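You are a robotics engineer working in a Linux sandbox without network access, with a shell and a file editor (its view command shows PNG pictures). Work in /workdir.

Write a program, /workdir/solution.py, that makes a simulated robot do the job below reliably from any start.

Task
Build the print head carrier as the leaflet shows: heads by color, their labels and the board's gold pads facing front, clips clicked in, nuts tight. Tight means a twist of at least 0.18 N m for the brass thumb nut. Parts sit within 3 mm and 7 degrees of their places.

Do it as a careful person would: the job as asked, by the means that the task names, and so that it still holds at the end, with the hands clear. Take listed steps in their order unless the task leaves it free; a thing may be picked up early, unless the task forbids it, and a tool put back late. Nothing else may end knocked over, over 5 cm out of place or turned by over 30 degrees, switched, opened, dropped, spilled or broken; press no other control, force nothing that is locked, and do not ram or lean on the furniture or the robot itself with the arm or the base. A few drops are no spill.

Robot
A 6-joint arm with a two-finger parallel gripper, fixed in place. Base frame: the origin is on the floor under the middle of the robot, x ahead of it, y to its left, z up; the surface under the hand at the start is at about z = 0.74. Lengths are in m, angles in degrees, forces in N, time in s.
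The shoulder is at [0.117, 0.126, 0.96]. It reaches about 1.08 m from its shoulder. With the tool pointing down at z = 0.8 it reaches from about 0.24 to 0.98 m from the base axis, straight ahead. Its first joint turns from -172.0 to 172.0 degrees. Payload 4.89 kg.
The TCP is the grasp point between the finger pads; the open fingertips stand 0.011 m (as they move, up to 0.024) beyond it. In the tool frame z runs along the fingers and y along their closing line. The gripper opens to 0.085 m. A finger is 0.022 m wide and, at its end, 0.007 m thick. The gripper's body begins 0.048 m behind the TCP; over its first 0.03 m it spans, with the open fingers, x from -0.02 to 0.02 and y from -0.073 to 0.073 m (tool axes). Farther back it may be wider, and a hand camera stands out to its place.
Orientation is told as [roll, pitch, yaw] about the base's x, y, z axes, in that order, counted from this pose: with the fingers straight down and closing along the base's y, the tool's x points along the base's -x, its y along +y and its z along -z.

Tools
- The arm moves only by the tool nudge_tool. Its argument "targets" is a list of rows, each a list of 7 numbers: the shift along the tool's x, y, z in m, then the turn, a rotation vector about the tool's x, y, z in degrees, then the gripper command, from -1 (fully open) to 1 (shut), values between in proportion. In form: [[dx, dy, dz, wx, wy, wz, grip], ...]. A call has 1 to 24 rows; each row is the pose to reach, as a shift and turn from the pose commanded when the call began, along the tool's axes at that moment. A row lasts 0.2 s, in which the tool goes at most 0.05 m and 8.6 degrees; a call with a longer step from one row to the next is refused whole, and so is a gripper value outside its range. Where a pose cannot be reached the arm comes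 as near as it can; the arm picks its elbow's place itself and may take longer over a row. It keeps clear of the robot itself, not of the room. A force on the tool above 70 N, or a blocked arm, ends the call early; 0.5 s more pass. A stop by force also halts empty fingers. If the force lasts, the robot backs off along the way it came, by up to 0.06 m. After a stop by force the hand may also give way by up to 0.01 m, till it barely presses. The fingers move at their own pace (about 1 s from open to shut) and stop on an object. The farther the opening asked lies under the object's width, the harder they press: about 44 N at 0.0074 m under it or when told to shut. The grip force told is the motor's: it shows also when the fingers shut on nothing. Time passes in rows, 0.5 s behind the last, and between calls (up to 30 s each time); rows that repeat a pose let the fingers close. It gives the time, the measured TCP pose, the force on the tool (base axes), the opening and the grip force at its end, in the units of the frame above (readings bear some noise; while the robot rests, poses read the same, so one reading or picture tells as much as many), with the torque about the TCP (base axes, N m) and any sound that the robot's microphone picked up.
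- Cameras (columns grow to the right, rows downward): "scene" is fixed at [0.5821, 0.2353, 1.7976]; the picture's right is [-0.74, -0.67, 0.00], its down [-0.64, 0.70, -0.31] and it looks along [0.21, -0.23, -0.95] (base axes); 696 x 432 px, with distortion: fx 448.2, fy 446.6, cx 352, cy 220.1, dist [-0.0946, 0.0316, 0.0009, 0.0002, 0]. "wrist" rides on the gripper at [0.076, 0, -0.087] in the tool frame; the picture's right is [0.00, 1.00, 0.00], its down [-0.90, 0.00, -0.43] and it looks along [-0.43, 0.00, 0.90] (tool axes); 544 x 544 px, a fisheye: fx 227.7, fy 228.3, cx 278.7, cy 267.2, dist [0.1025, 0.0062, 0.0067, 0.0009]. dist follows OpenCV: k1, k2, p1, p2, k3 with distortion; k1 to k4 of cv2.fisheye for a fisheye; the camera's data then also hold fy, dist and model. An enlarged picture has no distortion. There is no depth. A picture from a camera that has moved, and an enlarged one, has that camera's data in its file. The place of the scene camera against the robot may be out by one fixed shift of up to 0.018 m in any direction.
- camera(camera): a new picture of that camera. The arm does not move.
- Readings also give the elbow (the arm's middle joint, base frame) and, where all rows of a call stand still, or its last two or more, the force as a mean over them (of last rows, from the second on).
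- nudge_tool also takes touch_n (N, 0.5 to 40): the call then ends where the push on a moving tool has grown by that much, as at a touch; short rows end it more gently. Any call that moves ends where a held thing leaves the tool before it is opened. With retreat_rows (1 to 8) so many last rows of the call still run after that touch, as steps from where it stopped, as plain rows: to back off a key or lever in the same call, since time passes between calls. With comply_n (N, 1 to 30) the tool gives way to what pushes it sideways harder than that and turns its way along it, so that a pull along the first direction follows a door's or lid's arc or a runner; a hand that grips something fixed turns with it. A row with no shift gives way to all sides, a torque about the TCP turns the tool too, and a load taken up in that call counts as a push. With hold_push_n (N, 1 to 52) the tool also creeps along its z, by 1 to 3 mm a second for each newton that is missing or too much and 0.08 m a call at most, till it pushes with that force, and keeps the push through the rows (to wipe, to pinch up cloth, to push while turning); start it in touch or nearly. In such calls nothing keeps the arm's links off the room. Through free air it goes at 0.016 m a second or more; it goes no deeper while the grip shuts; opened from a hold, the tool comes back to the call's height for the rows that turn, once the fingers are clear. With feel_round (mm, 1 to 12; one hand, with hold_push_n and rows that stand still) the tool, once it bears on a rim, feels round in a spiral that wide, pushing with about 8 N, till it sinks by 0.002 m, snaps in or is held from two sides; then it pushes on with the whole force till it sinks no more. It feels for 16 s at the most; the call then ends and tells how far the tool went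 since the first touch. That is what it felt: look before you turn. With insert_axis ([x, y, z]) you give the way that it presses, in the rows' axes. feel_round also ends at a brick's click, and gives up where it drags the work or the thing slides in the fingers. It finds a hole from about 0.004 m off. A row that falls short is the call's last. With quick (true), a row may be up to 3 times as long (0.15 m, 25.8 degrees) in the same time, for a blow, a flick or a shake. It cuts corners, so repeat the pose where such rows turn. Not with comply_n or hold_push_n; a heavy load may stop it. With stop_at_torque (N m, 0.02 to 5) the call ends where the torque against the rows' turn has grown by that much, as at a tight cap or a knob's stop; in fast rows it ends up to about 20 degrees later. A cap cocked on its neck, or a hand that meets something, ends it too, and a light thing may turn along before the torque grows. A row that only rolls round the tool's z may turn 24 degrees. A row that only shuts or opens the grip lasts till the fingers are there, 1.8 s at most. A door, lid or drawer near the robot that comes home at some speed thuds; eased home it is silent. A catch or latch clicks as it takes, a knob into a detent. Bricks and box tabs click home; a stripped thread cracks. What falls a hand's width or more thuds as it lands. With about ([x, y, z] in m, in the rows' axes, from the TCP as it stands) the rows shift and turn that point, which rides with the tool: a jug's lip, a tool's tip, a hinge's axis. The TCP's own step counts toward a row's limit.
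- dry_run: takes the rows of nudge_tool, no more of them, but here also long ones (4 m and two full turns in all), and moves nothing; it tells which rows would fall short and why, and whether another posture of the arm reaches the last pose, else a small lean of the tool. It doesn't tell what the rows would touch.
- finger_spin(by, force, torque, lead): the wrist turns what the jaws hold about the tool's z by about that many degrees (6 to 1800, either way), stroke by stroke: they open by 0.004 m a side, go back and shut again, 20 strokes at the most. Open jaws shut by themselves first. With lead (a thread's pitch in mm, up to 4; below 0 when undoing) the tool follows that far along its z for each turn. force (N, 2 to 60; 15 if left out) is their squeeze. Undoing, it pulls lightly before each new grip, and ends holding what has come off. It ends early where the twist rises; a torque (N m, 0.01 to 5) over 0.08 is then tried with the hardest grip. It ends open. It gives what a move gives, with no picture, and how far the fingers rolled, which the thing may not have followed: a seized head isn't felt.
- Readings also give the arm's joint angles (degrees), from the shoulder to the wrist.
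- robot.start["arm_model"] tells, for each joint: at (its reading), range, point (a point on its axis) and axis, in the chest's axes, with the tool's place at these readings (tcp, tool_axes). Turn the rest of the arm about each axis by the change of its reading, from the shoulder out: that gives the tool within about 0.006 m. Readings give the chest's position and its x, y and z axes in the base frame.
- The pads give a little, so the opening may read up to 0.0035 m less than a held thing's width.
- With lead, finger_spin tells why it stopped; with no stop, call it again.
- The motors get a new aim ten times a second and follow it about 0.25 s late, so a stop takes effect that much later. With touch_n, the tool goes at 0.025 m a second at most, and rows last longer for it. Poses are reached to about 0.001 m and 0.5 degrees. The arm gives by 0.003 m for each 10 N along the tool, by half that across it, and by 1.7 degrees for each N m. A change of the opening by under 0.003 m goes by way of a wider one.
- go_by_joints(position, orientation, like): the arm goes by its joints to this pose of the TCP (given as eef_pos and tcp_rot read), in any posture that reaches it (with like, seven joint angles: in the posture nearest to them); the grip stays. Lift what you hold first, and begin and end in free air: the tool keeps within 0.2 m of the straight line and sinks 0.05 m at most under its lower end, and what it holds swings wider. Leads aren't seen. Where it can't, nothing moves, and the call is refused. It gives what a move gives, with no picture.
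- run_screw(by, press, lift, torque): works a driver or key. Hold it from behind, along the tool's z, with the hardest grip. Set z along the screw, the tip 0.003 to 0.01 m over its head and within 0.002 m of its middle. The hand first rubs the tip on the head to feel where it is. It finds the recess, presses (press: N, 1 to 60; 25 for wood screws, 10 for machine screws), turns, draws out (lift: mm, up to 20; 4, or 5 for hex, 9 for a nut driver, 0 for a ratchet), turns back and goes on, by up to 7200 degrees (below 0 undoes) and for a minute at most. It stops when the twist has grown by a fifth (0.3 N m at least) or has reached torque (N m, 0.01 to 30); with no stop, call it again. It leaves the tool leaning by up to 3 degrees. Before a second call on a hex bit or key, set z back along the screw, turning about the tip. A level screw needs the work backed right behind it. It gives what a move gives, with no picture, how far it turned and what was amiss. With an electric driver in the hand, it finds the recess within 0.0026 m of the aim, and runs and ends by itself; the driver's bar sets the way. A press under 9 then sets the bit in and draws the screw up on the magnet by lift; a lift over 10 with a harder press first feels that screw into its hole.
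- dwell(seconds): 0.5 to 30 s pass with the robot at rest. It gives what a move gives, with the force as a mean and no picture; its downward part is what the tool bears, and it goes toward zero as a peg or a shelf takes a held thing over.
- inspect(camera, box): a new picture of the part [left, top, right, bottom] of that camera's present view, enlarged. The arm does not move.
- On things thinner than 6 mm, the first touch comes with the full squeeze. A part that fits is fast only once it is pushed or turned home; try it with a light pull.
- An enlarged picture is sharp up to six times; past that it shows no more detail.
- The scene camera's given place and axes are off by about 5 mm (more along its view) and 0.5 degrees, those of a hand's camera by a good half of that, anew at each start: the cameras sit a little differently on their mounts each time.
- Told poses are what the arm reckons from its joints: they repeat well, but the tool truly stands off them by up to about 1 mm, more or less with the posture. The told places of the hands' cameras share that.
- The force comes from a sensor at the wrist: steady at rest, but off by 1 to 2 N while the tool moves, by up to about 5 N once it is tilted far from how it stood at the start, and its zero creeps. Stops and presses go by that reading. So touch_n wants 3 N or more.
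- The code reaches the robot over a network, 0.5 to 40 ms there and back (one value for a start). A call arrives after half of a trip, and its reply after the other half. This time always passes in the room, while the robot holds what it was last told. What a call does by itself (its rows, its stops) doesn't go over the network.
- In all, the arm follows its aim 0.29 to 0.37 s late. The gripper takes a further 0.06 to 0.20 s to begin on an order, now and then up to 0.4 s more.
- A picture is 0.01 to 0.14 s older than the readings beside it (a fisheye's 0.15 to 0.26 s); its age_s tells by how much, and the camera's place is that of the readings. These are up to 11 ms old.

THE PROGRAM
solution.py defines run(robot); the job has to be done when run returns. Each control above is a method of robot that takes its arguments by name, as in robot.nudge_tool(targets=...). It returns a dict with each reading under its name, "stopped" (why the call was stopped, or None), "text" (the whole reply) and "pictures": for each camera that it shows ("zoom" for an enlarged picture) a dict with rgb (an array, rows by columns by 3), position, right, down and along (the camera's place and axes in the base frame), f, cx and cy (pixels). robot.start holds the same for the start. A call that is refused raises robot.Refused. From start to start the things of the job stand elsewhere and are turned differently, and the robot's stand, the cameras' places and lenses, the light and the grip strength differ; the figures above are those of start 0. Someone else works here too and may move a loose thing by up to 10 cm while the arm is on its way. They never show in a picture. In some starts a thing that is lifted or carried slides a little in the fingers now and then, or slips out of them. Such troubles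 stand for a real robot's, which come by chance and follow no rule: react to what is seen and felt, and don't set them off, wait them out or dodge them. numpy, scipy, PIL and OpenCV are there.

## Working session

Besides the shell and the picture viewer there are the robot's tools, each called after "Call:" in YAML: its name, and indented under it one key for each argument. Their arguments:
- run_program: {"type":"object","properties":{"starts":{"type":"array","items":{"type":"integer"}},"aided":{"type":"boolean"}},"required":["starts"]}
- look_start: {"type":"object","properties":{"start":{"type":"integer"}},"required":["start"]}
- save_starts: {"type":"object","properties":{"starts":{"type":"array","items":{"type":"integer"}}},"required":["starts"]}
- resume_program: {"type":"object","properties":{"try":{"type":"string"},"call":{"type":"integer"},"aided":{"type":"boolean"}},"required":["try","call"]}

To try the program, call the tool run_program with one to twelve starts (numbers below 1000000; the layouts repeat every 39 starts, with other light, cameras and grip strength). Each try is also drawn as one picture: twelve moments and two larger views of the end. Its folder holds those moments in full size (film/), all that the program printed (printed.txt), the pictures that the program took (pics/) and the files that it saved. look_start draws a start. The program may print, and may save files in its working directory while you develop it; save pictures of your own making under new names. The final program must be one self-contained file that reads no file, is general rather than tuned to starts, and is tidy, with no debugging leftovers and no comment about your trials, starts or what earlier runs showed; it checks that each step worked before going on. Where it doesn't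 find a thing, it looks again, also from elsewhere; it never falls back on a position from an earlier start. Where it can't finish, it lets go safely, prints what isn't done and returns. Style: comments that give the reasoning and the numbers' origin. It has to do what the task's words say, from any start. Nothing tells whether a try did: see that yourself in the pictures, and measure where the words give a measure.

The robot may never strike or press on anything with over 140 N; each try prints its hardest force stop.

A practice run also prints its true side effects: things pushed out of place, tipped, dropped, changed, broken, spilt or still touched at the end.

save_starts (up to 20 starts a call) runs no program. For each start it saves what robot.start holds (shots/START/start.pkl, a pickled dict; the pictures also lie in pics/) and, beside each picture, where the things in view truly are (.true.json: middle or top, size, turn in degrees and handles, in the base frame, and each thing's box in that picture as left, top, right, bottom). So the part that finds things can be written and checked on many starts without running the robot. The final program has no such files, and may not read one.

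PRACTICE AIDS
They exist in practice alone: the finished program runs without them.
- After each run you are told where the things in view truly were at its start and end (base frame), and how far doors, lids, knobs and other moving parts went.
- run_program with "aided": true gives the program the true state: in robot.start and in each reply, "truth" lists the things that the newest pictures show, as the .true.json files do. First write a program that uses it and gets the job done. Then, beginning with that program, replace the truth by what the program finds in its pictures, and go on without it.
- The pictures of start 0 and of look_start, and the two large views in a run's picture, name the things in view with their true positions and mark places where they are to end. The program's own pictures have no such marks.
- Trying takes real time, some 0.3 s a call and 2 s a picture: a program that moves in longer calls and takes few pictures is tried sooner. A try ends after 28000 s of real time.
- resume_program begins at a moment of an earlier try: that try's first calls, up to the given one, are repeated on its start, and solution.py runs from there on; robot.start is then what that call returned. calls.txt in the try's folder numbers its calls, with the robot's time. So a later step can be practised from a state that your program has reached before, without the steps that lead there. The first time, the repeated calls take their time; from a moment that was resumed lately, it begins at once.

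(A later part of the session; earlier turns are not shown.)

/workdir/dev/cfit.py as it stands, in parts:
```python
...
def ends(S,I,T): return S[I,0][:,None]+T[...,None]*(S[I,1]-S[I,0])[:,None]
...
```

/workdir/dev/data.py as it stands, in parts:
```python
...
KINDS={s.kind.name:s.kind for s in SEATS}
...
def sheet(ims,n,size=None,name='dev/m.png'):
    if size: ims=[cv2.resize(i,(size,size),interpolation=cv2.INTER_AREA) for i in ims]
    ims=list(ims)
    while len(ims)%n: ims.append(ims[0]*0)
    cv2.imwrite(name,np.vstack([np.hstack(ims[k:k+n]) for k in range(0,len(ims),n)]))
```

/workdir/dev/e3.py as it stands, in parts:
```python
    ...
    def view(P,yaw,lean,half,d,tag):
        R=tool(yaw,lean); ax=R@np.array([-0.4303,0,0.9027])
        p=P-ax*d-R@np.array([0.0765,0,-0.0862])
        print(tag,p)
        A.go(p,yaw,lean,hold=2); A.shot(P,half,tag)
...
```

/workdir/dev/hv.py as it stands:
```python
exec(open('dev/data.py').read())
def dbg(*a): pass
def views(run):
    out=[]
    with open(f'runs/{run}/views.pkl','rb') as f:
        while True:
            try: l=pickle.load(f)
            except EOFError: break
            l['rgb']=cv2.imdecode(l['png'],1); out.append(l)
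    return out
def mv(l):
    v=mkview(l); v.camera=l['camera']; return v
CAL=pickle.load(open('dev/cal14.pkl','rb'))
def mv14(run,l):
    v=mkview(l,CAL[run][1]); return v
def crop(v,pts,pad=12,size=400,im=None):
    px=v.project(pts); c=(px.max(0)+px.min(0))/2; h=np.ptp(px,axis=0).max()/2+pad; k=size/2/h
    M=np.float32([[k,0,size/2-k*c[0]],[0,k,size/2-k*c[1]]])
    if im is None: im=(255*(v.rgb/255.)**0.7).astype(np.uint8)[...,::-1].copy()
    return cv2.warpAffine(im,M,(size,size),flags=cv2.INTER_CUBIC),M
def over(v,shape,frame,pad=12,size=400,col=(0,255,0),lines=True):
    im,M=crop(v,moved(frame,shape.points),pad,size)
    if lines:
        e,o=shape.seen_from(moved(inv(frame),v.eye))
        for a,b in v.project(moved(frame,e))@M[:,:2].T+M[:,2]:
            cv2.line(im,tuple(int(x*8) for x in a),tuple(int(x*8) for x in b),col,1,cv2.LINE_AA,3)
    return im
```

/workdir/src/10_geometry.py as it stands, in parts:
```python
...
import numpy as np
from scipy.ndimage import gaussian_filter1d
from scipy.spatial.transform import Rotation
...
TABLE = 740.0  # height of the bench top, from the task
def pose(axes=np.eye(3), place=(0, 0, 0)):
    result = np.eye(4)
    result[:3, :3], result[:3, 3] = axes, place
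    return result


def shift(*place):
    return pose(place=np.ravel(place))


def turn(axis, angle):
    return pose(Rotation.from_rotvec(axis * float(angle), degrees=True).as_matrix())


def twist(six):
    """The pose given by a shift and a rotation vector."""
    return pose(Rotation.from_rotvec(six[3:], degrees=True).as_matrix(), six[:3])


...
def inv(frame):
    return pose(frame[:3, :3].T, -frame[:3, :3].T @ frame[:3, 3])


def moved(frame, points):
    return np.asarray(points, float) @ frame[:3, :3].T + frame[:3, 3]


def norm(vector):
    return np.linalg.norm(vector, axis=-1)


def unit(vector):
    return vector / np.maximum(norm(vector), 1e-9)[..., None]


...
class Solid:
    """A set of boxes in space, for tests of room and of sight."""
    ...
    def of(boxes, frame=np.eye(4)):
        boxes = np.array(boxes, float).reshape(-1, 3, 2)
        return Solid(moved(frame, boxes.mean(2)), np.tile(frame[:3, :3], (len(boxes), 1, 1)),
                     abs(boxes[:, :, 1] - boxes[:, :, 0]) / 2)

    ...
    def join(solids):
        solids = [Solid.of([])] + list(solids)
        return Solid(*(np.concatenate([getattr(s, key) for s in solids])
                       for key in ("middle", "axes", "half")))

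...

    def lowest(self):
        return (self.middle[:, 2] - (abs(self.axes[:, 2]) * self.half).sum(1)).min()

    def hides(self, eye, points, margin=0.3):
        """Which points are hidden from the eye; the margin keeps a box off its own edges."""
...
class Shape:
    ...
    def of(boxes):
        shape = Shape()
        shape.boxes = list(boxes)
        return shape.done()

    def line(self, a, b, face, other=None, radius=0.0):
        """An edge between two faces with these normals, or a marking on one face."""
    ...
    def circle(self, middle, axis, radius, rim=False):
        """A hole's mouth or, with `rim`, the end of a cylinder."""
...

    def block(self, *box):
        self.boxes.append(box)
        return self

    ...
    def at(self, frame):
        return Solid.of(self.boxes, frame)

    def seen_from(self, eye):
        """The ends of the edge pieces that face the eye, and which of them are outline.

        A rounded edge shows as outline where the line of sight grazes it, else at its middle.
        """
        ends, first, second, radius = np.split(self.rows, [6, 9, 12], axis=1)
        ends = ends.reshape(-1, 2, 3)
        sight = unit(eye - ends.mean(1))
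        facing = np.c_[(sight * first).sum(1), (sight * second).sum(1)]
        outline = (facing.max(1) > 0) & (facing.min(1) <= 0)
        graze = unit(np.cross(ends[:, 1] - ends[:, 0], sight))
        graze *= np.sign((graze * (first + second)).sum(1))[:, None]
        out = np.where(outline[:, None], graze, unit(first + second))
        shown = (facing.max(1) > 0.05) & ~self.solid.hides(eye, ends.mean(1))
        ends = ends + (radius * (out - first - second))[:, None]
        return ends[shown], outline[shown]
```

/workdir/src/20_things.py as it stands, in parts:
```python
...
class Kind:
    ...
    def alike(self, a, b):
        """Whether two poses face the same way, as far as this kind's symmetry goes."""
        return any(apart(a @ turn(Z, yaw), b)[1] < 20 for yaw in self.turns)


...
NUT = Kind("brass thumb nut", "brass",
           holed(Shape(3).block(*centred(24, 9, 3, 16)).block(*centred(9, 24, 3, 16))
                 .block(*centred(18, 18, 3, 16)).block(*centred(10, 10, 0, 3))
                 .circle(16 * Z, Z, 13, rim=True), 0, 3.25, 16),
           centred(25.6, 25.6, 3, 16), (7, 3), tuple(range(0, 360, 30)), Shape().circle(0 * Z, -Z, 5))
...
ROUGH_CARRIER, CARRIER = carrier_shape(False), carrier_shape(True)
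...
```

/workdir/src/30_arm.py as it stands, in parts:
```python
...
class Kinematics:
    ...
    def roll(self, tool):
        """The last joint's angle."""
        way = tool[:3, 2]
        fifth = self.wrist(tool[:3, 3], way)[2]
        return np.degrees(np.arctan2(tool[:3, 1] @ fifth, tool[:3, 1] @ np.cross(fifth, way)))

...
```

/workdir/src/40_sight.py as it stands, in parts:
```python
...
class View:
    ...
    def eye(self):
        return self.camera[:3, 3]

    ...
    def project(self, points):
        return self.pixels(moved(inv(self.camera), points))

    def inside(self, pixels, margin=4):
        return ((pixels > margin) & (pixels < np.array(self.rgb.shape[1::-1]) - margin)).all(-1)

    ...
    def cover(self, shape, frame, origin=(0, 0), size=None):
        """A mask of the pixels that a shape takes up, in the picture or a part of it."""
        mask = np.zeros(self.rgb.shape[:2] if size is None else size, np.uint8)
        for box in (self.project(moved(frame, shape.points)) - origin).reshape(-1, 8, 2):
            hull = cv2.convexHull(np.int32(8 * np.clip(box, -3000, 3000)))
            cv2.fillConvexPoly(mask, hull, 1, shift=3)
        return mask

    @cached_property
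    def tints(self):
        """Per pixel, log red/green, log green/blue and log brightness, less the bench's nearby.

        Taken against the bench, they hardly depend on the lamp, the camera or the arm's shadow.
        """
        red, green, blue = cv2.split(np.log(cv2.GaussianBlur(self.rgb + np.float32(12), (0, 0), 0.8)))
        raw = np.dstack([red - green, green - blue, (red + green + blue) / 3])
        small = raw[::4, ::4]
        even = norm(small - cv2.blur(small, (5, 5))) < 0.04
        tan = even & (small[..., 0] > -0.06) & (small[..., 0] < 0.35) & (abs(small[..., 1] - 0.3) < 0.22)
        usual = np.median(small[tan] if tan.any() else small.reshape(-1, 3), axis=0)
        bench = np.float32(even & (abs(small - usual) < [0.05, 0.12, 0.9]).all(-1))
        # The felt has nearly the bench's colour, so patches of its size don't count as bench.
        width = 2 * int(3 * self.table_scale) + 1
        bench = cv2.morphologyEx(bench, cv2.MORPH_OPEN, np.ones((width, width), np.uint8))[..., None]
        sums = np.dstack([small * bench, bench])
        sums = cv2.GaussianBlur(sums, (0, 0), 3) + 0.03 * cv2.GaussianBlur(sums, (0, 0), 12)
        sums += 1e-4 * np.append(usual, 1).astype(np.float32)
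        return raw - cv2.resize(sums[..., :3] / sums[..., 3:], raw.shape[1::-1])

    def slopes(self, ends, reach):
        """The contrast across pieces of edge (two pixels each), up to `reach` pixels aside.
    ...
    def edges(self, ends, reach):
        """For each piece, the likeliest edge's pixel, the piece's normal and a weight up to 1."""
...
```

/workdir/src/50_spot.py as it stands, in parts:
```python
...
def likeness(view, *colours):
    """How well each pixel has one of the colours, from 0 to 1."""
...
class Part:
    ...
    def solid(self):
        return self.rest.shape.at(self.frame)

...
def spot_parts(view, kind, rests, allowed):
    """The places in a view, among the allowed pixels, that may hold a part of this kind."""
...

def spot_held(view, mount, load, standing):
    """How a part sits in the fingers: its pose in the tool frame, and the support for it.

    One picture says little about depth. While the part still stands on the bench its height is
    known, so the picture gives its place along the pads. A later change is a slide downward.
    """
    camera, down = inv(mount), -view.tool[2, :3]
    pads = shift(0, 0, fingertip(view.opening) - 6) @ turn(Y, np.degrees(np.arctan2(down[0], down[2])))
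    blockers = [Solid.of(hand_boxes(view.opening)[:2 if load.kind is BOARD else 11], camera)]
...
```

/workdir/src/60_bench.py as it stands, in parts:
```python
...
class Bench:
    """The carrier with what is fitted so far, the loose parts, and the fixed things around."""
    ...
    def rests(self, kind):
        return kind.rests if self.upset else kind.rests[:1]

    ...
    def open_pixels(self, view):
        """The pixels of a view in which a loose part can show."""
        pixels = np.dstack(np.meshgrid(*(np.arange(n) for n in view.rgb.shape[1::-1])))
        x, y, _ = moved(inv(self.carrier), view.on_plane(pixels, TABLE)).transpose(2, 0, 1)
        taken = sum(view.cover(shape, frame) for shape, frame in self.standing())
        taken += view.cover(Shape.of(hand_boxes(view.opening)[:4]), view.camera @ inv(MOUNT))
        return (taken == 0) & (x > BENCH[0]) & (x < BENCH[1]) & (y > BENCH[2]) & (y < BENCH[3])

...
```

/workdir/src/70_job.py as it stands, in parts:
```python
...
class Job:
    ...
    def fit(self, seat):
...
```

Call:
run_program:
  starts: [40,41]
  aided: true

```text
start 40: the program ran to its end; ended at 808 s after 389 calls; force stops 0; side effects: none; picture: runs/022_start40/film.png
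truly, at the start (base frame, m): rod bearing middle [0.661, 0.113, 0.75], turned -130.0 degrees; rod bearing middle [0.617, 0.119, 0.75], turned -171.0 degrees; oil felt middle [0.782, 0.528, 0.75], turned -118.0 degrees; bearing cover middle [0.635, 0.314, 0.749], turned -161.0 degrees; contact board middle [0.833, 0.337, 0.769], turned -66.0 degrees; brass thumb nut middle [0.732, 0.408, 0.748], turned -81.0 degrees; brass thumb nut middle [0.891, 0.512, 0.748], turned -118.0 degrees; encoder fork middle [0.968, -0.228, 0.753], turned -107.0 degrees; line sensor middle [0.703, 0.09, 0.754], turned 135.0 degrees; cable clamp middle [0.57, 0.103, 0.752], turned -173.0 degrees; belt anchor middle [0.716, -0.302, 0.751], turned 60.0 degrees; black print head middle [0.849, -0.107, 0.772], turned -66.0 degrees; cyan print head middle [0.701, -0.076, 0.772], turned 99.0 degrees; magenta print head middle [0.799, -0.167, 0.772], turned -132.0 degrees; yellow print head middle [0.676, -0.192, 0.772], turned -131.0 degrees; latch bar middle [0.882, -0.049, 0.747], turned -174.0 degrees
truly, at the end (base frame, m): rod bearing middle [0.928, 0.229, 0.75], turned -88.0 degrees; rod bearing middle [0.824, 0.13, 0.783], turned 147.0 degrees; oil felt middle [0.854, 0.105, 0.776], turned 180.0 degrees; bearing cover middle [0.9, 0.165, 0.755], turned 114.0 degrees; contact board middle [0.776, 0.09, 0.8], turned -1.0 degrees; brass thumb nut middle [0.9, 0.283, 0.753], turned -66.0 degrees; brass thumb nut middle [0.808, 0.086, 0.78], turned -114.0 degrees; encoder fork middle [0.73, 0.244, 0.751], turned 77.0 degrees; line sensor middle [0.553, -0.011, 0.747], turned -44.0 degrees; cable clamp middle [0.805, 0.05, 0.776], turned 81.0 degrees; belt anchor middle [0.922, 0.02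, 0.746], turned 164.0 degrees; black print head middle [0.783, 0.111, 0.81], turned -116.0 degrees; cyan print head middle [0.782, 0.276, 0.75], turned -174.0 degrees; magenta print head middle [0.925, 0.181, 0.772], turned -158.0 degrees; yellow print head middle [0.79, -0.096, 0.75], turned 62.0 degrees; latch bar middle [0.828, 0.155, 0.797], turned 139.0 degrees

start 41: the program ran to its end; ended at 756 s after 359 calls; force stops 0; side effects: none; picture: runs/022_start41/film.png
truly, at the start (base frame, m): rod bearing middle [0.959, -0.084, 0.75], turned -17.0 degrees; rod bearing middle [0.97, 0.304, 0.75], turned 44.0 degrees; oil felt middle [0.936, 0.367, 0.75], turned -120.0 degrees; bearing cover middle [0.589, 0.345, 0.749], turned 113.0 degrees; contact board middle [0.853, 0.283, 0.769], turned -90.0 degrees; brass thumb nut middle [0.85, 0.401, 0.748], turned -53.0 degrees; brass thumb nut middle [0.788, 0.433, 0.748], turned -74.0 degrees; encoder fork middle [0.677, -0.076, 0.753], turned -139.0 degrees; line sensor middle [0.75, -0.367, 0.754], turned 105.0 degrees; cable clamp middle [0.916, -0.076, 0.752], turned 118.0 degrees; belt anchor middle [0.607, -0.164, 0.751], turned 140.0 degrees; black print head middle [0.738, -0.103, 0.772], turned -80.0 degrees; cyan print head middle [0.769, -0.197, 0.772], turned -68.0 degrees; magenta print head middle [0.849, -0.129, 0.772], turned 96.0 degrees; yellow print head middle [0.749, -0.259, 0.772], turned -88.0 degrees; latch bar middle [0.634, 0.124, 0.747], turned -152.0 degrees
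truly, at the end (base frame, m): rod bearing middle [0.997, -0.08, 0.75], turned -174.0 degrees; rod bearing middle [0.855, 0.066, 0.778], turned -90.0 degrees; oil felt middle [0.821, 0.061, 0.783], turned -91.0 degrees; bearing cover middle [0.817, 0.051, 0.802], turned -90.0 degrees; contact board middle [0.784, 0.066, 0.8], turned -93.0 degrees; brass thumb nut middle [0.999, 0.07, 0.753], turned 0.0 degrees; brass thumb nut middle [0.941, 0.165, 0.748], turned -37.0 degrees; encoder fork middle [0.718, 0.143, 0.752], turned 0.0 degrees; line sensor middle [0.784, 0.258, 0.747], turned 90.0 degrees; cable clamp middle [0.847, -0.1, 0.747], turned 90.0 degrees; belt anchor middle [0.909, 0.074, 0.751], turned -73.0 degrees; black print head middle [0.599, 0.062, 0.75], turned 155.0 degrees; cyan print head middle [0.621, 0.004, 0.75], turned 88.0 degrees; magenta print head middle [0.603, 0.055, 0.77], turned 114.0 degrees; yellow print head middle [0.682, 0.113, 0.75], turned 85.0 degrees; latch bar middle [0.721, 0.047, 0.753], turned 82.0 degrees
```

```bash
cd /workdir; grep -h -E "DROPPED|SETBACK|CRASH" runs/022_start4?/dbg.txt | cut -c1-140; cat > dev/d1.py <<'EOF'
exec(open('dev/hv.py').read())
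import sys
ims=[]
for run in ('022_start40','022_start41'):
    L=[l for l in views(run) if l['tag']=='drop']
    for i in (9,22,63):
        if i<len(L): ims.append(cv2.resize(L[i]['rgb'][...,::-1],(544,484)))
    print(L[0]['rgb'].shape, L[-1]['truth'][0])
cv2.imwrite('dev/m.png',np.vstack([np.hstack(ims[:3]),np.hstack(ims[3:6])]))
EOF
python3 dev/d1.py
```

```text
 127 DROPPED rod bearing [[[-26.69 35.7 42. ] 90] [[ -3.42 -192.27 10. ] 0]]
 169 DROPPED oil felt [[[ 3.3 44.74 36. ] 90]]
 211 DROPPED rod bearing [[[-107.79 117.61 10. ] 90] [[-14.66 13.72 43. ] 180]]
 256 DROPPED bearing cover [[[-47.75 86.68 15. ] 7]]
 312 DROPPED brass thumb nut [[[-167.76 90.53 13. ] 90] [[-396.74 81.26 8. ] 0]]
 388 DROPPED brass thumb nut [[[-167.76 90.53 13. ] 90] [[29.35 -1.23 40. ] 42]]
 424 DROPPED belt anchor [[[-6.72 60.73 45. ] 49]]
 469 DROPPED cable clamp [[[68.35 -0.18 42. ] 24]]
 517 DROPPED line sensor [[[ 126.66 -256.11 7. ] 90]]
 621 DROPPED encoder fork [[[-128.55 -79.42 11. ] 75]]
 664 DROPPED contact board [[[ 25.39 -32.23 59. ] 90]]
 709 DROPPED black print head [[[ 0.38 -26.26 70. ] 88]]
 751 DROPPED cyan print head [[[-160.61 -27.46 10. ] 90]]
 798 DROPPED magenta print head [[[-65.79 115.66 32. ] 0]]
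 846 DROPPED yellow print head [[[211.38 -19.01 10. ] 90]]
 889 DROPPED latch bar [[[-39.67 18.69 57. ] 144]]
 128 DROPPED rod bearing [[[145.43 187.26 10. ] 90] [[-238.53 159.72 10. ] 0]]
 178 DROPPED oil felt [[[ 4.68 11.06 43. ] 0]]
 222 DROPPED rod bearing [[[145.43 187.26 10. ] 90] [[-0.37 45.06 38. ] 52]]
 271 DROPPED bearing cover [[[10.69 5.07 63. ] 3]]
 313 DROPPED brass thumb nut [[[-335.36 39.58 8. ] 0] [[-99.49 130.92 8. ] 180]]
 361 DROPPED brass thumb nut [[[-9.44 95.04 13. ] 90] [[-99.49 130.92 8. ] 180]]
 398 DROPPED belt anchor [[[-8.44 99.05 11. ] 0]]
 442 DROPPED cable clamp [[[165.64 37.29 7. ] 90]]
 498 DROPPED line sensor [[[-192.27 -26.22 7. ] 90]]
 552 DROPPED encoder fork [[[-77.17 -92.05 12. ] 77]]
 615 DROPPED contact board [[[ 4.73 -20.94 81. ] 0]]
 679 DROPPED black print head [[[ 4.99 -209.94 10. ] 90]]
 726 DROPPED cyan print head [[[ 61.96 -187.86 10. ] 90]]
 771 DROPPED magenta print head [[[ 10.99 -206.93 30. ] 90]]
 825 DROPPED yellow print head [[[ -47.12 -127.01 10. ] 90]]
 876 DROPPED latch bar [[[ 18.82 -88.92 13. ] 17]]
(544, 544, 3) {'name': 'rod bearing', 'centre': [0.928, 0.229, 0.75], 'size': [0.018, 0.02, 0.02], 'yaw': -88.0, 'tilt': 90, 'foot_top_z': [0.74, 0.76]}
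(544, 544, 3) {'name': 'rod bearing', 'centre': [0.997, -0.08, 0.75], 'size': [0.018, 0.02, 0.02], 'yaw': -174.0, 'tilt': 90, 'foot_top_z': [0.74, 0.76]}
```

View /workdir/dev/m.png

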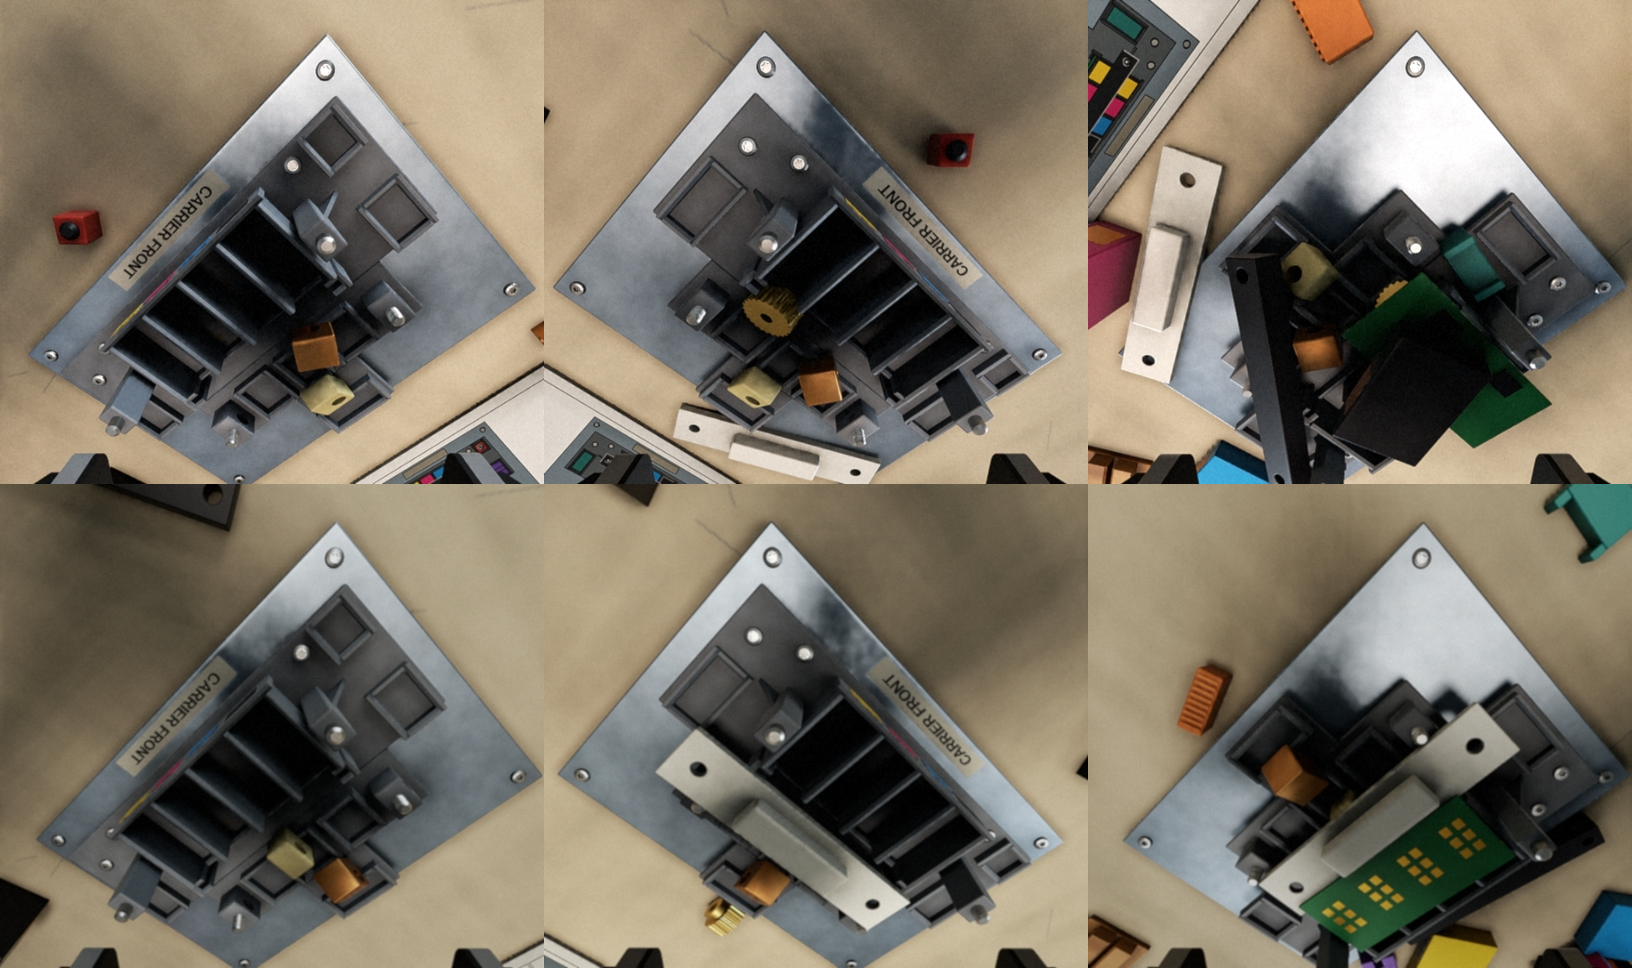

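```bash
cd /workdir
cat > dev/fallen.py <<'EOF'
def skin(shape):
    """Points spread over the faces of a shape's boxes, and their outward normals times their area."""
    points, areas = [], []
    for box, axis, side in itertools.product(shape.boxes, range(3), (0, 1)):
        limits = np.reshape(box, (3, 2))
        cuts = [np.linspace(a, b, 2 * int(np.clip((b - a) / 4, 1, 8)) + 1)[1::2] for a, b in limits]
        cuts[axis] = [limits[axis, side]]
        face, normal = np.array(list(itertools.product(*cuts))), np.eye(3)[axis] * (2 * side - 1)
        area = np.prod(np.delete(np.ptp(limits, axis=1), axis)) / len(face)
        for point in face[~shape.solid.holds(face + 0.1 * normal)]:
            points.append(point), areas.append(area * normal)
    return np.array(points), np.array(areas)


def _holds(self, points, margin=0.0):
    inside = np.zeros(len(points), bool)
    for middle, axes, half in zip(self.middle, self.axes, self.half):
        inside |= (abs((points - middle) @ axes) < half + margin).all(1)
    return inside
Solid.holds = _holds


def sample(view, image, points):
    pixels = np.float32(view.project(points))
    return cv2.remap(image, pixels.reshape(-1, pixels.shape[-2], 2), None, cv2.INTER_LINEAR).reshape(pixels.shape[:-1])


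def spot_fallen(views, kind, around, known, verbose=False):
    shape, rng = kind.shape, np.random.default_rng(0)
    colours = [likeness(v, kind.colour) for v in views]
    grid = np.stack(np.meshgrid(*[np.arange(-170, 171, 4.0)] * 2, np.arange(2, 120, 4.0), indexing="ij"), -1) + [*around[:2], TABLE]
    grid = grid.reshape(-1, grid.shape[2], 3)
    blur = np.median(shape.size) / 4.5
    votes = np.array([sample(v, cv2.GaussianBlur(c, (0, 0), blur * v.table_scale), grid).ravel() for v, c in zip(views, colours)])
    grid = grid.reshape(-1, 3)
    votes = np.sort(votes, axis=0)[1:].mean(0) * ~known.holds(grid, 2)
    points, areas = skin(shape)
    points = points - shape.middle
    maps = [cv2.GaussianBlur(c, (0, 0), 0.7 * v.table_scale) - 0.35 for v, c in zip(views, colours)]

    def covered(turns, places):
        axes = turns.as_matrix().transpose(0, 2, 1)
        spots, faces = points @ axes + places[:, None], areas @ axes
        return sum((np.maximum((faces * unit(v.eye - places)[:, None]).sum(2), 0) * sample(v, m, spots)).sum(1)
                   for v, m in zip(views, maps))

    best = (0, None)
    for _ in range(3):
        peak = grid[votes.argmax()]
        if votes.max() < 0.25:
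            break
        turns, places = Rotation.random(300, rng), peak + rng.normal(0, 3, (300, 3))
        scores = covered(turns, places)
        for step in np.geomspace(1, 0.05, 60):
            new_turns = Rotation.from_rotvec(rng.normal(0, 0.35 * step, places.shape)) * turns
            new_places = places + new_turns.apply(rng.normal(0, step, places.shape) * (3 + shape.size / 7))
            new = covered(new_turns, new_places)
            better = new > scores
            order = np.argsort(-np.maximum(new, scores))[:max(12, int(0.95 * len(new)))]
            turns = Rotation.from_quat(np.where(better[:, None], new_turns.as_quat(), turns.as_quat())[order])
            places, scores = np.where(better[:, None], new_places, places)[order], np.maximum(new, scores)[order]
        blockers = [Solid.join([v.hand, known.within(inv(v.camera))]) for v in views]
        for axes, place, score in list(zip(turns.as_matrix(), places, scores))[:6]:
            guess = pose(axes, place)
            values, support = fit(shape, views, lambda v, k: inv(views[k].camera) @ guess @ twist(v) @ shift(-shape.middle),
                                  [3, 3, 3, 10, 10, 10], [3, 2.5, 2, 1.5, 1, 0.7, 0.5], blockers)
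            frame = guess @ twist(values) @ shift(-shape.middle)
            gap = shape.at(frame).gap(known)
            if verbose: print('   ', votes.max().round(2), peak, int(score), values, round(support, 2), round(gap, 1))
            if gap > -3 and support > best[0]:
                best = (support, frame)
        if best[0] > 0.7:
            break
        votes *= norm(grid - peak) > max(shape.size) / 2 + 10
    return best


Solid.within = lambda self, frame: Solid(moved(frame, self.middle), frame[:3, :3] @ self.axes, self.half)
EOF
cat > dev/d2.py <<'EOF'
exec(open('dev/hv.py').read()); exec(open('dev/fallen.py').read())
import sys,time
ims=[]
for run in sys.argv[1].split(','):
    L=[l for l in views(run) if l['tag']=='drop']
    for i in range(0,len(L),4):
        l=L[i]; kind=KINDS[l['kind']]; C=l['carrier']
        if len(sys.argv)>2 and not any(a in kind.name for a in sys.argv[2:]): continue
        tr={tuple(t['centre']):t for m in L[i:i+4] for t in m['truth'] if t['name']==kind.name}.values()
        tr=[t for t in tr if (abs(moved(inv(C),1000*np.array(t['centre']))[:2])<[150,125]).all()]
        if not tr: continue
        V=[mv(m) for m in L[i:i+4]]; t0=time.time()
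        sup,fr=spot_fallen(V,kind,C[:3,3],CARRIER.at(C),len(sys.argv)>2)
        if fr is None: print(run,kind.name,'none'); continue
        mid=moved(fr,kind.shape.middle); t=min(tr,key=lambda t:norm(1000*np.array(t['centre'])-mid))
        print(run,kind.name,round(sup,2),mid-1000*np.array(t['centre']),'tilt',round(np.degrees(np.arccos(fr[2,2]))),t['tilt'],f'{time.time()-t0:.1f}s')
        ims.append(over(V[0],kind.shape,fr,25,260))
sheet(ims,6)
EOF
python3 dev/d2.py 022_start40,022_start41
```

```text
022_start40 rod bearing 0.76 [-0.12  0.26 -0.34] tilt 92 90 1.5s
022_start40 oil felt 0.8 [ 0.2   0.27 -0.61] tilt 130 90 1.5s
022_start40 rod bearing 0.79 [-0.07  0.85  0.08] tilt 91 180 1.4s
022_start40 bearing cover 0.8 [ 0.81  1.21 -0.69] tilt 7 7 3.3s
022_start40 brass thumb nut 0.62 [ 2.54 -0.64 -2.8 ] tilt 10 42 2.2s
022_start40 belt anchor 0.8 [-0.07  0.38 -1.13] tilt 50 49 1.2s
022_start40 cable clamp 0.83 [ 0.16  0.16 -0.62] tilt 25 24 1.1s
022_start40 encoder fork 0.63 [ 1.18  2.83 -2.72] tilt 55 75 2.2s
022_start40 contact board 0.8 [ 0.12  1.02 -0.  ] tilt 90 90 1.1s
022_start40 black print head 0.32 [ 1.61 10.87 -3.46] tilt 87 88 2.9s
022_start40 magenta print head 0.74 [ 0.65  0.89 -1.02] tilt 1 0 2.8s
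022_start40 latch bar 0.79 [-0.03  0.77 -0.44] tilt 36 144 2.5s
022_start41 oil felt 0.85 [0.71 0.83 0.16] tilt 88 0 1.3s
022_start41 rod bearing 0.81 [0.99 1.01 0.23] tilt 53 52 1.1s
022_start41 bearing cover 0.78 [ -0.22   0.92 -10.69] tilt 167 3 2.8s
022_start41 brass thumb nut 0.57 [ 2.84  4.47 -5.63] tilt 35 90 2.6s
022_start41 belt anchor 0.89 [ 1.35  0.12 -0.69] tilt 179 0 1.4s
022_start41 encoder fork 0.68 [ 0.31  0.71 -0.16] tilt 79 77 2.5s
022_start41 contact board 0.81 [0.09 0.67 0.03] tilt 0 0 1.3s
022_start41 latch bar 0.6 [ 0.86  0.49 -1.24] tilt 19 17 2.5s
```

View /workdir/dev/m.png

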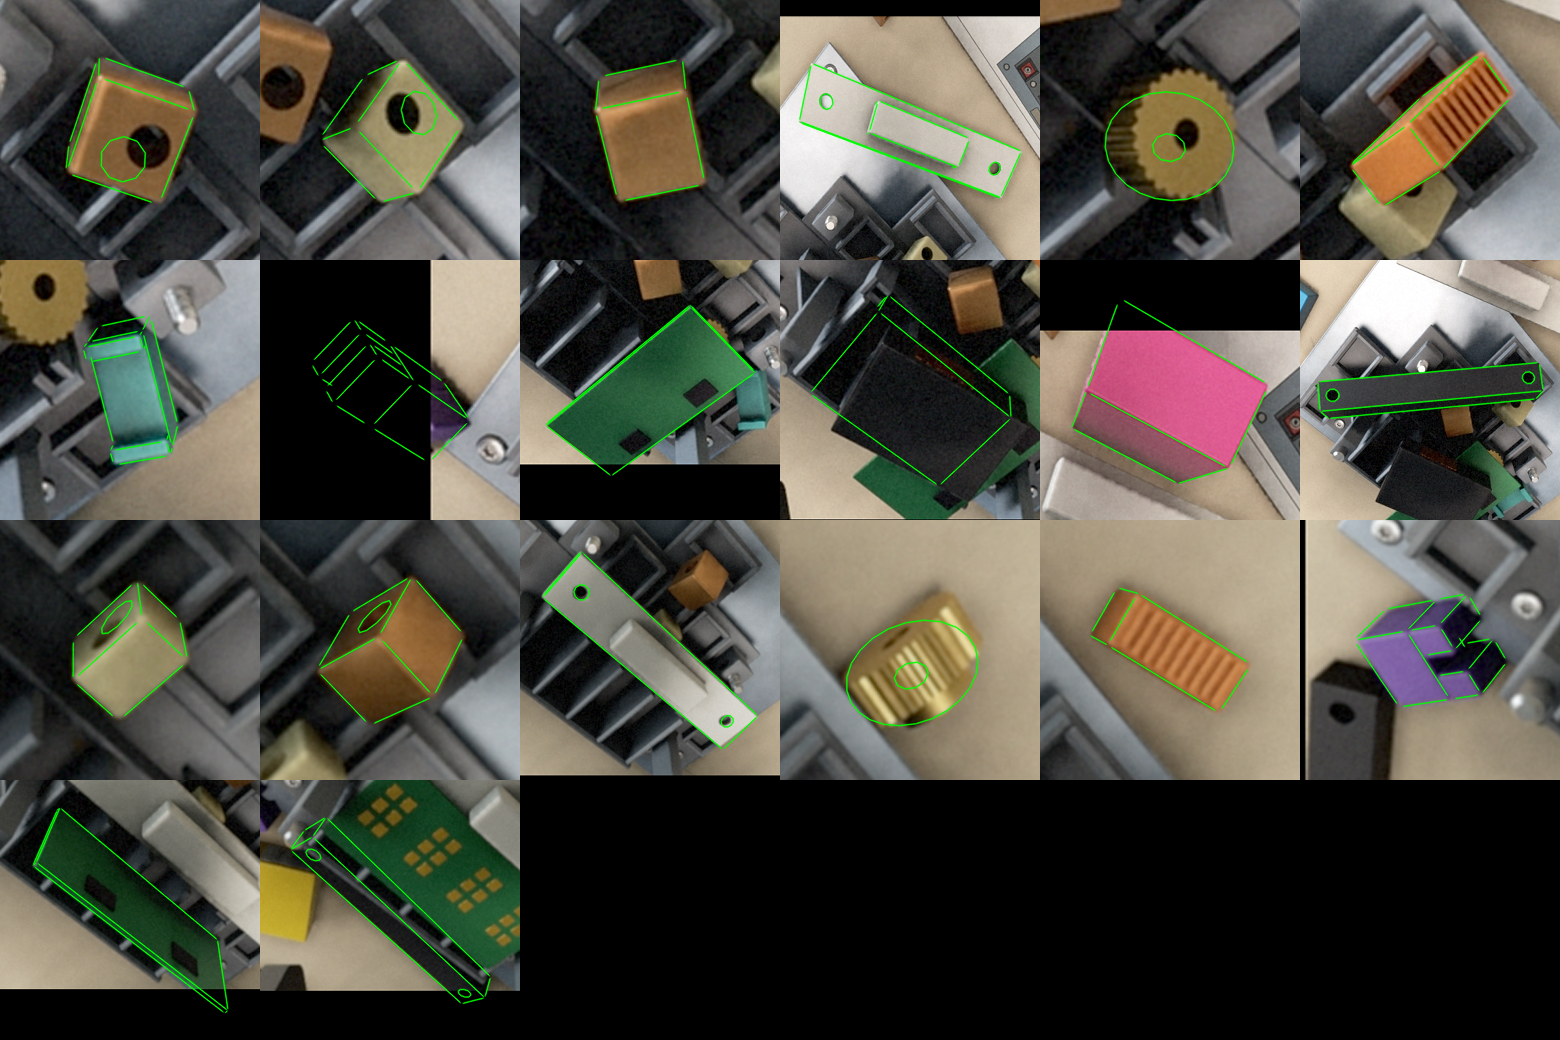

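```bash
cd /workdir; cat dev/b1.py | head -40; cat dev/b8.py; python3 - <<'EOF'
import re
p='src/10_geometry.py'; s=open(p).read()
s=s.replace('''    def lowest(self):''','''    def seen_in(self, frame):
        """The same boxes in the axes of a frame."""
        return Solid(moved(inv(frame), self.middle), frame[:3, :3].T @ self.axes, self.half)

    def holds(self, points, margin=0.0):
        inside = np.zeros(len(points), bool)
        for middle, axes, half in zip(self.middle, self.axes, self.half):
            inside |= (abs((points - middle) @ axes) < half + margin).all(1)
        return inside

    def lowest(self):''')
s=s.replace('''    def block(self, *box):''','''    def drum(self, radius, low, high):
        """An upright cylinder."""
        out = [turn(Z, angle)[:3, 0] for angle in np.arange(0, 360, 15)]
        for a, b in zip(out, np.roll(out, 1, 0)):
            self.line(*(radius * unit(a + b) + z * Z for z in (low, high)), a, b)
        return self.circle(low * Z, -Z, radius, rim=True).circle(high * Z, Z, radius, rim=True)

    def block(self, *box):''')
s=s.replace('''        shown = (facing.max(1) > 0.05) & ~self.solid.hides(eye, ends.mean(1))
''','''        smooth = abs((first * second).sum(1) - 0.95) < 0.04  # a drum's side shows only as outline
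        shown = (facing.max(1) > 0.05) & (outline | ~smooth) & ~self.solid.hides(eye, ends.mean(1))
''')
s=s.replace('''    def seen_from(self, eye):''','''    @cached_property
    def skin(self):
        """Points all over the surface, about the middle, and their normals times their areas."""
        rows = []
        for (k, box), axis, side in itertools.product(enumerate(self.boxes), range(3), (0, 1)):
            limits, normal = np.reshape(box, (3, 2)), np.eye(3)[axis] * (2 * side - 1)
            cuts = [np.linspace(a, b, 2 * int(np.clip((b - a) / 4, 1, 8)) + 1)[1::2] for a, b in limits]
            cuts[axis] = [limits[axis, side]]
            face = np.array(list(itertools.product(*cuts)))
            area = np.prod(np.delete(np.ptp(limits, axis=1), axis)) / len(face)
            buried = self.solid.holds(face + 0.1 * normal) | Solid.of(self.boxes[:k]).holds(face, 0.1)
            rows += [(point - self.middle, area * normal) for point in face[~buried]]
        return np.swapaxes(rows, 0, 1)

    def seen_from(self, eye):''')
open(p,'w').write(s)
EOF
python3 dev/b1.py '021_*' 2>&1 | tail -22
```

```text
# close-up detection + orientation on the look views of run 014
exec(open('dev/hv.py').read())
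ALL=len(sys.argv)>2
st={}
for r in sorted(glob.glob("runs/"+sys.argv[1])):
    run=r[5:]; s=int(run.split("start")[1]); T=truth(s); L=views(run); B=Bench(CAL[run][0] if run in CAL else next(l["carrier"] for l in L if "carrier" in l))
    for i,l in enumerate(L):
        if not l['tag'].startswith('look'): continue
        k=KINDS[l['tag'][5:]]; v=mv14(run,l) if run in CAL else mv(l); rests=k.rests if ALL else k.rests[:1]
        t0=time.time(); c=spot_parts(v,k,rests,B.open_pixels(v))
        c=[p for p in c if p.merit>.3 and norm(v.project(p.middle)-272)<150]
        if not c: print(run,i,k.name,'none'); continue
        p=max(c,key=lambda p:p.merit); q,lead=p.oriented(v,rests)
        F=min((F for kk,F in T if kk is k),key=lambda F:norm(F[:2,3]-q.frame[:2,3]))
        e=q.frame[:2,3]-F[:2,3]; ang=min(apart(q.frame@turn(Z,y),F)[1] for y in k.turns)
        if norm(e)>20: print(run,i,k.name,'moved',q.rest.tipped,round(q.merit,2),round(lead,2)); continue
        st.setdefault(k.name,[]).append([q.merit,lead,norm(e),ang,time.time()-t0])
        if norm(e)>2.6 or (ang>3 and k is not NUT) or lead<.3 or q.merit<.5 or q.rest.tipped: print(run,i,k.name,'err',e,round(ang,1),'merit',round(q.merit,2),'lead',round(lead,2),q.rest.tipped)
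for k,a in st.items(): a=np.array(a); print(f'{k:20s}',len(a),'min',a.min(0)[:2],'med',np.median(a,0),'max',a.max(0)[2:4])
# first survey of each run: what is missing / wrong, and the merits
exec(open('dev/hv.py').read())
def carrier_run(run,L):
    return CAL[run][0] if run in CAL else next(l['carrier'] for l in L if 'carrier' in l)
if __name__=='__main__':
  for r in sorted(sum((glob.glob('runs/'+a) for a in sys.argv[1:]),[])):
    run=r[5:]; s=int(run.split('start')[1]); T=truth(s); L=views(run); B=Bench(carrier_run(run,L)); V=[]
    for l in L:
        if l['tag']=='survey': V.append(mv14(run,l) if run in CAL else mv(l))
        elif V: break
    t0=time.time(); lf=spot_leaflet(V,B.carrier)
    if lf is not None: B.fixtures.append((LEAFLET,lf@LEAFLET_LEAN))
    B.update(V); out=[]
    for p in B.parts:
        e=min([norm(F[:2,3]-p.frame[:2,3]) for k,F in T if k is p.kind],default=-1)
        if e>5 or p.merit<.62 or p.kind is FELT: out.append(f'{p.kind.name} e{e:.0f} m{p.merit:.2f}')
    print(run,'NO LEAFLET' if lf is None else '','missing',[k.name for k in B.missing()],out,round(time.time()-t0),flush=True)
021_start17 78 contact board none
021_start17 79 contact board none
021_start17 80 contact board none
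021_start18 30 rod bearing none
021_start19 47 oil felt err [-0.49  0.59] 3.5 merit 0.43 lead 1.93 0
021_start4 27 rod bearing none
021_start4 38 brass thumb nut none
021_start8 39 brass thumb nut moved 0 0.78 1.78
rod bearing          19 min [0.75 0.55] med [0.9  1.06 0.96 0.38 0.31] max [2.63 0.96]
oil felt             11 min [0.43 1.93] med [0.84 2.23 0.76 1.   0.34] max [1.36 3.54]
bearing cover        8 min [0.56 1.56] med [0.8  1.8  0.76 0.43 0.52] max [1.49 0.57]
brass thumb nut      20 min [0.77 1.77] med [0.92 1.92 0.98 5.03 0.25] max [ 2.25 14.97]
belt anchor          8 min [0.88 2.14] med [0.95 2.24 0.83 0.23 0.25] max [1.57 0.94]
cable clamp          8 min [0.91 1.91] med [0.94 1.94 0.66 0.13 0.24] max [1.87 0.91]
line sensor          9 min [0.81 1.84] med [0.86 1.98 0.69 0.75 0.17] max [1.43 2.19]
encoder fork         8 min [0.92 1.92] med [0.94 1.94 1.04 0.58 0.26] max [1.26 0.99]
contact board        9 min [0.58 0.67] med [0.82 0.77 0.84 0.24 0.51] max [2.3  0.41]
black print head     9 min [0.79 0.4 ] med [0.87 0.58 0.8  0.49 0.37] max [1.61 1.31]
cyan print head      7 min [0.86 0.45] med [0.94 0.63 0.96 0.25 0.29] max [1.6 0.6]
magenta print head   8 min [0.8  0.43] med [0.93 0.64 0.95 0.36 0.31] max [1.41 0.49]
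yellow print head    7 min [0.95 0.35] med [0.96 0.55 0.96 0.27 0.3 ] max [2.21 0.56]
latch bar            7 min [0.96 1.96] med [0.97 1.97 1.04 0.16 0.66] max [2.3  0.38]
```

```bash
cd /workdir; python3 - <<'EOF'
p='src/20_things.py'; s=open(p).read()
s=s.replace('''                 .circle(16 * Z, Z, 13, rim=True), 0, 3.25, 16),''','''                 .drum(13, 3, 16), 0, 3.25, 16),''')
open(p,'w').write(s)
p='src/50_spot.py'; s=open(p).read()
s=s.replace('''def spot_held(view''','''def spot_fallen(views, kind, around, known):
    """A part that lies any way, also on other things, from views of its place from all round.

    The views vote for where its colour is. Random poses there climb towards covering most of
    that colour, and the best ones that differ are fitted to the edges. Gives the pose, or None.
    """
    shape, (points, areas), random = kind.shape, kind.shape.skin, np.random.default_rng(0)
    colours = [likeness(view, kind.colour) for view in views]
    blurred = lambda mm: [(v, cv2.GaussianBlur(c, (0, 0), mm * v.table_scale)) for v, c in zip(views, colours)]
    grid = np.mgrid[-170:171:4, -170:171:4, 2:120:4].reshape(3, -1).T + [*around[:2], TABLE]
    votes = [view.sample(colour, grid) for view, colour in blurred(np.median(shape.size) / 4.5)]
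    votes = np.sort(votes, axis=0)[1:].mean(0) * ~known.holds(grid, 2)  # it may be hidden in one view
    sharp, blockers = blurred(0.7), [Solid.join([view.hand, known.seen_in(view.camera)]) for view in views]

    def covered(turns, places):
        axes = turns.as_matrix().transpose(0, 2, 1)
        spots, faces = points @ axes + places[:, None], areas @ axes
        return sum((np.maximum((faces * unit(view.eye - places)[:, None]).sum(2), 0)
                    * (view.sample(colour, spots) - 0.35)).sum(1) for view, colour in sharp)

    best, least = None, 0.55
    for _ in range(3):
        if votes.max() < 0.25 or least > 0.7:
            break
        peak = grid[votes.argmax()]
        votes *= norm(grid - peak) > max(shape.size) / 2 + 10
        turns, places = Rotation.random(300, random), random.normal(peak, 3, (300, 3))
        for step in np.geomspace(1, 0.05, 60):
            new_turns = Rotation.from_rotvec(random.normal(0, 0.35 * step, places.shape)) * turns
            new_places = places + new_turns.apply(random.normal(0, step * (3 + shape.size / 7), places.shape))
            turns, places = Rotation.concatenate([turns, new_turns]), np.r_[places, new_places]
            scores = covered(turns, places).reshape(2, -1)
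            order = np.argsort(-scores.max(0))[:max(30, int(0.95 * scores.shape[1]))]
            order += scores.argmax(0)[order] * scores.shape[1]
            turns, places = turns[order], places[order]
        guesses = []
        for guess in map(pose, turns.as_matrix(), places):
            if len(guesses) < 10 and not any(kind.alike(guess, other) for other in guesses):
                guesses.append(guess)
        for guess in guesses:
            def place(values, k=None):
                frame = guess @ twist(values) @ shift(-shape.middle)
                return frame if k is None else inv(views[k].camera) @ frame

            values, support = fit(shape, views, place, [3] * 3 + [10] * 3, [3, 2.5, 2, 1.5, 1, 0.7, 0.5], blockers)
            frame = place(values)
            merit = support + 0.03 * frame[2, 2]  # of two that look alike, the more upright is likelier
            dbg("fallen", peak, values, support, frame[2, 2], shape.at(frame).gap(known)) if VERB else 0  #DBG
            if merit > least and shape.at(frame).gap(known) > -3:
                best, least = frame, merit
    dbg("fallen merit", least)  #DBG
    return best


def spot_held(view''')
open(p,'w').write(s)
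p='src/40_sight.py'; s=open(p).read()
s=s.replace('''    def inside(self''','''    def sample(self, image, points):
        """The values of an image of this view at points in space; 0 outside of it."""
        return map_coordinates(image, np.moveaxis(self.project(points)[..., ::-1], -1, 0), order=0)

    def inside(self''')
open(p,'w').write(s)
p='src/10_geometry.py'; s=open(p).read()
s=s.replace("import gaussian_filter1d","import gaussian_filter1d, map_coordinates")
open(p,'w').write(s)
EOF
echo "VERB = False" >> dev/hooks.py
cat > dev/d2.py <<'EOF'
exec(open('dev/hv.py').read())
import sys,time
ims=[]; VERB=len(sys.argv)>2; M=[0]
def dbg(*a):
    if a[0]=='fallen merit': M[0]=a[1]
    elif VERB: print('   ',*[np.round(x,2) for x in a[1:]])
for run in sys.argv[1].split(','):
    L=[l for l in views(run) if l['tag']=='drop']
    for i in range(0,len(L),4):
        l=L[i]; kind=KINDS[l['kind']]; C=l['carrier']
        if len(sys.argv)>2 and not any(a in kind.name for a in sys.argv[2:]): continue
        tr={tuple(t['centre']):t for m in L[i:i+4] for t in m['truth'] if t['name']==kind.name}.values()
        tr=[t for t in tr if (abs(moved(inv(C),1000*np.array(t['centre']))[:2])<[150,125]).all()]
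        V=[mv(m) for m in L[i:i+4]]; t0=time.time()
        fr=spot_fallen(V,kind,C[:3,3],CARRIER.at(C))
        if fr is None: print(run,kind.name,'none', 'MISSED' if tr else ''); continue
        if not tr: print(run,kind.name,'FALSE?',round(M[0],2),moved(inv(C),moved(fr,kind.shape.middle))); continue
        mid=moved(fr,kind.shape.middle); t=min(tr,key=lambda t:norm(1000*np.array(t['centre'])-mid))
        print(run,kind.name,round(M[0],2),mid-1000*np.array(t['centre']),'tilt',round(np.degrees(np.arccos(fr[2,2]))),t['tilt'],f'{time.time()-t0:.1f}s')
        ims.append(over(V[0],kind.shape,fr,25,260))
sheet(ims,6)
EOF
python3 dev/d2.py 022_start40,022_start41; python3 dev/b1.py '021_*' 2>&1 | grep nut
```

```text
022_start40 rod bearing 0.77 [0.45 0.41 0.46] tilt 89 90 1.8s
022_start40 oil felt 0.8 [ 0.19  0.28 -0.61] tilt 50 90 1.7s
022_start40 rod bearing 0.83 [-0.08  0.85  0.11] tilt 1 180 2.1s
022_start40 bearing cover 0.63 [-3.15  9.27 -0.17] tilt 7 7 4.7s
022_start40 brass thumb nut none 
022_start40 brass thumb nut 0.68 [ 0.61  0.11 -0.55] tilt 42 42 4.4s
022_start40 belt anchor 0.81 [-0.07  0.38 -1.13] tilt 50 49 2.8s
022_start40 cable clamp 0.86 [ 0.16  0.16 -0.62] tilt 25 24 2.7s
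022_start40 line sensor none 
022_start40 encoder fork none MISSED
022_start40 contact board 0.8 [ 0.12  1.   -0.01] tilt 90 90 2.6s
022_start40 black print head none MISSED
022_start40 cyan print head FALSE? 0.66 [-162.85  -26.4     3.88]
022_start40 magenta print head none MISSED
022_start40 yellow print head FALSE? 0.71 [194.66 -14.51  15.3 ]
022_start40 latch bar none MISSED
022_start41 rod bearing FALSE? 0.58 [-186.03   39.52   21.85]
022_start41 oil felt 0.87 [0.7  0.81 0.1 ] tilt 2 0 2.9s
022_start41 rod bearing 0.83 [0.99 1.01 0.23] tilt 53 52 2.8s
022_start41 bearing cover 0.81 [ 16.61 -89.22 -84.71] tilt 7 3 5.4s
022_start41 brass thumb nut none 
022_start41 brass thumb nut 0.56 [ 1.38  3.85 -1.72] tilt 90 90 7.0s
022_start41 belt anchor 0.92 [ 1.34  0.12 -0.68] tilt 1 0 2.2s
022_start41 cable clamp none 
022_start41 line sensor none 
022_start41 encoder fork 0.68 [ 0.32  0.71 -0.16] tilt 79 77 4.4s
022_start41 contact board 0.84 [0.1  0.66 0.03] tilt 0 0 1.9s
022_start41 black print head none 
022_start41 cyan print head FALSE? 0.67 [  48.56 -178.89   -1.58]
022_start41 magenta print head none 
022_start41 yellow print head FALSE? 0.69 [ -48.55 -125.68    9.85]
022_start41 latch bar none MISSED
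021_start10 42 brass thumb nut moved 0 0.46 1.46
021_start10 43 brass thumb nut moved 0 0.62 1.62
021_start13 35 brass thumb nut err [0.91 0.28] 2.5 merit 0.32 lead 1.32 0
021_start13 40 brass thumb nut none
021_start13 45 brass thumb nut none
021_start13 55 brass thumb nut err [ 0.48 -0.94] 7.0 merit 0.33 lead 1.33 0
021_start14 42 brass thumb nut moved 0 0.68 1.68
021_start14 43 brass thumb nut moved 0 0.46 1.46
021_start16 36 brass thumb nut err [-0.36  0.78] 12.3 merit 0.5 lead 1.5 0
021_start16 43 brass thumb nut moved 0 0.84 1.84
021_start16 44 brass thumb nut moved 0 0.6 1.6
021_start17 43 brass thumb nut err [ 0.1 -0. ] 3.6 merit 0.48 lead 1.48 0
021_start17 44 brass thumb nut err [-0.66  0.32] 2.1 merit 0.47 lead 1.47 0
021_start4 38 brass thumb nut none
021_start8 36 brass thumb nut err [-0.36 -0.6 ] 4.9 merit 0.5 lead 1.5 0
021_start8 39 brass thumb nut moved 0 0.24 1.24
021_start8 44 brass thumb nut err [-0.05  0.28] 7.6 merit 0.22 lead 1.22 0
brass thumb nut      20 min [0.22 1.22] med [0.54 1.54 0.94 7.8  0.33] max [ 2.23 14.92]
```

```bash
cd /workdir; cat > dev/d3.py <<'EOF'
exec(open('dev/hv.py').read())
ims=[]
for run,i in (('021_start13',35),('021_start8',44),('021_start16',36),('021_start17',43)):
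    L=views(run); l=L[i]; v=mv(l); B=Bench(next(l["carrier"] for l in L if "carrier" in l))
    p=max(spot_parts(v,NUT,NUT.rests[:1],B.open_pixels(v)),key=lambda p:p.merit)
    ims+= [over(v,NUT.shape,p.frame,15,350,lines=False),over(v,NUT.shape,p.frame,15,350)]
sheet(ims,4)
EOF
python3 dev/d3.py
```

```text
(no output)
```

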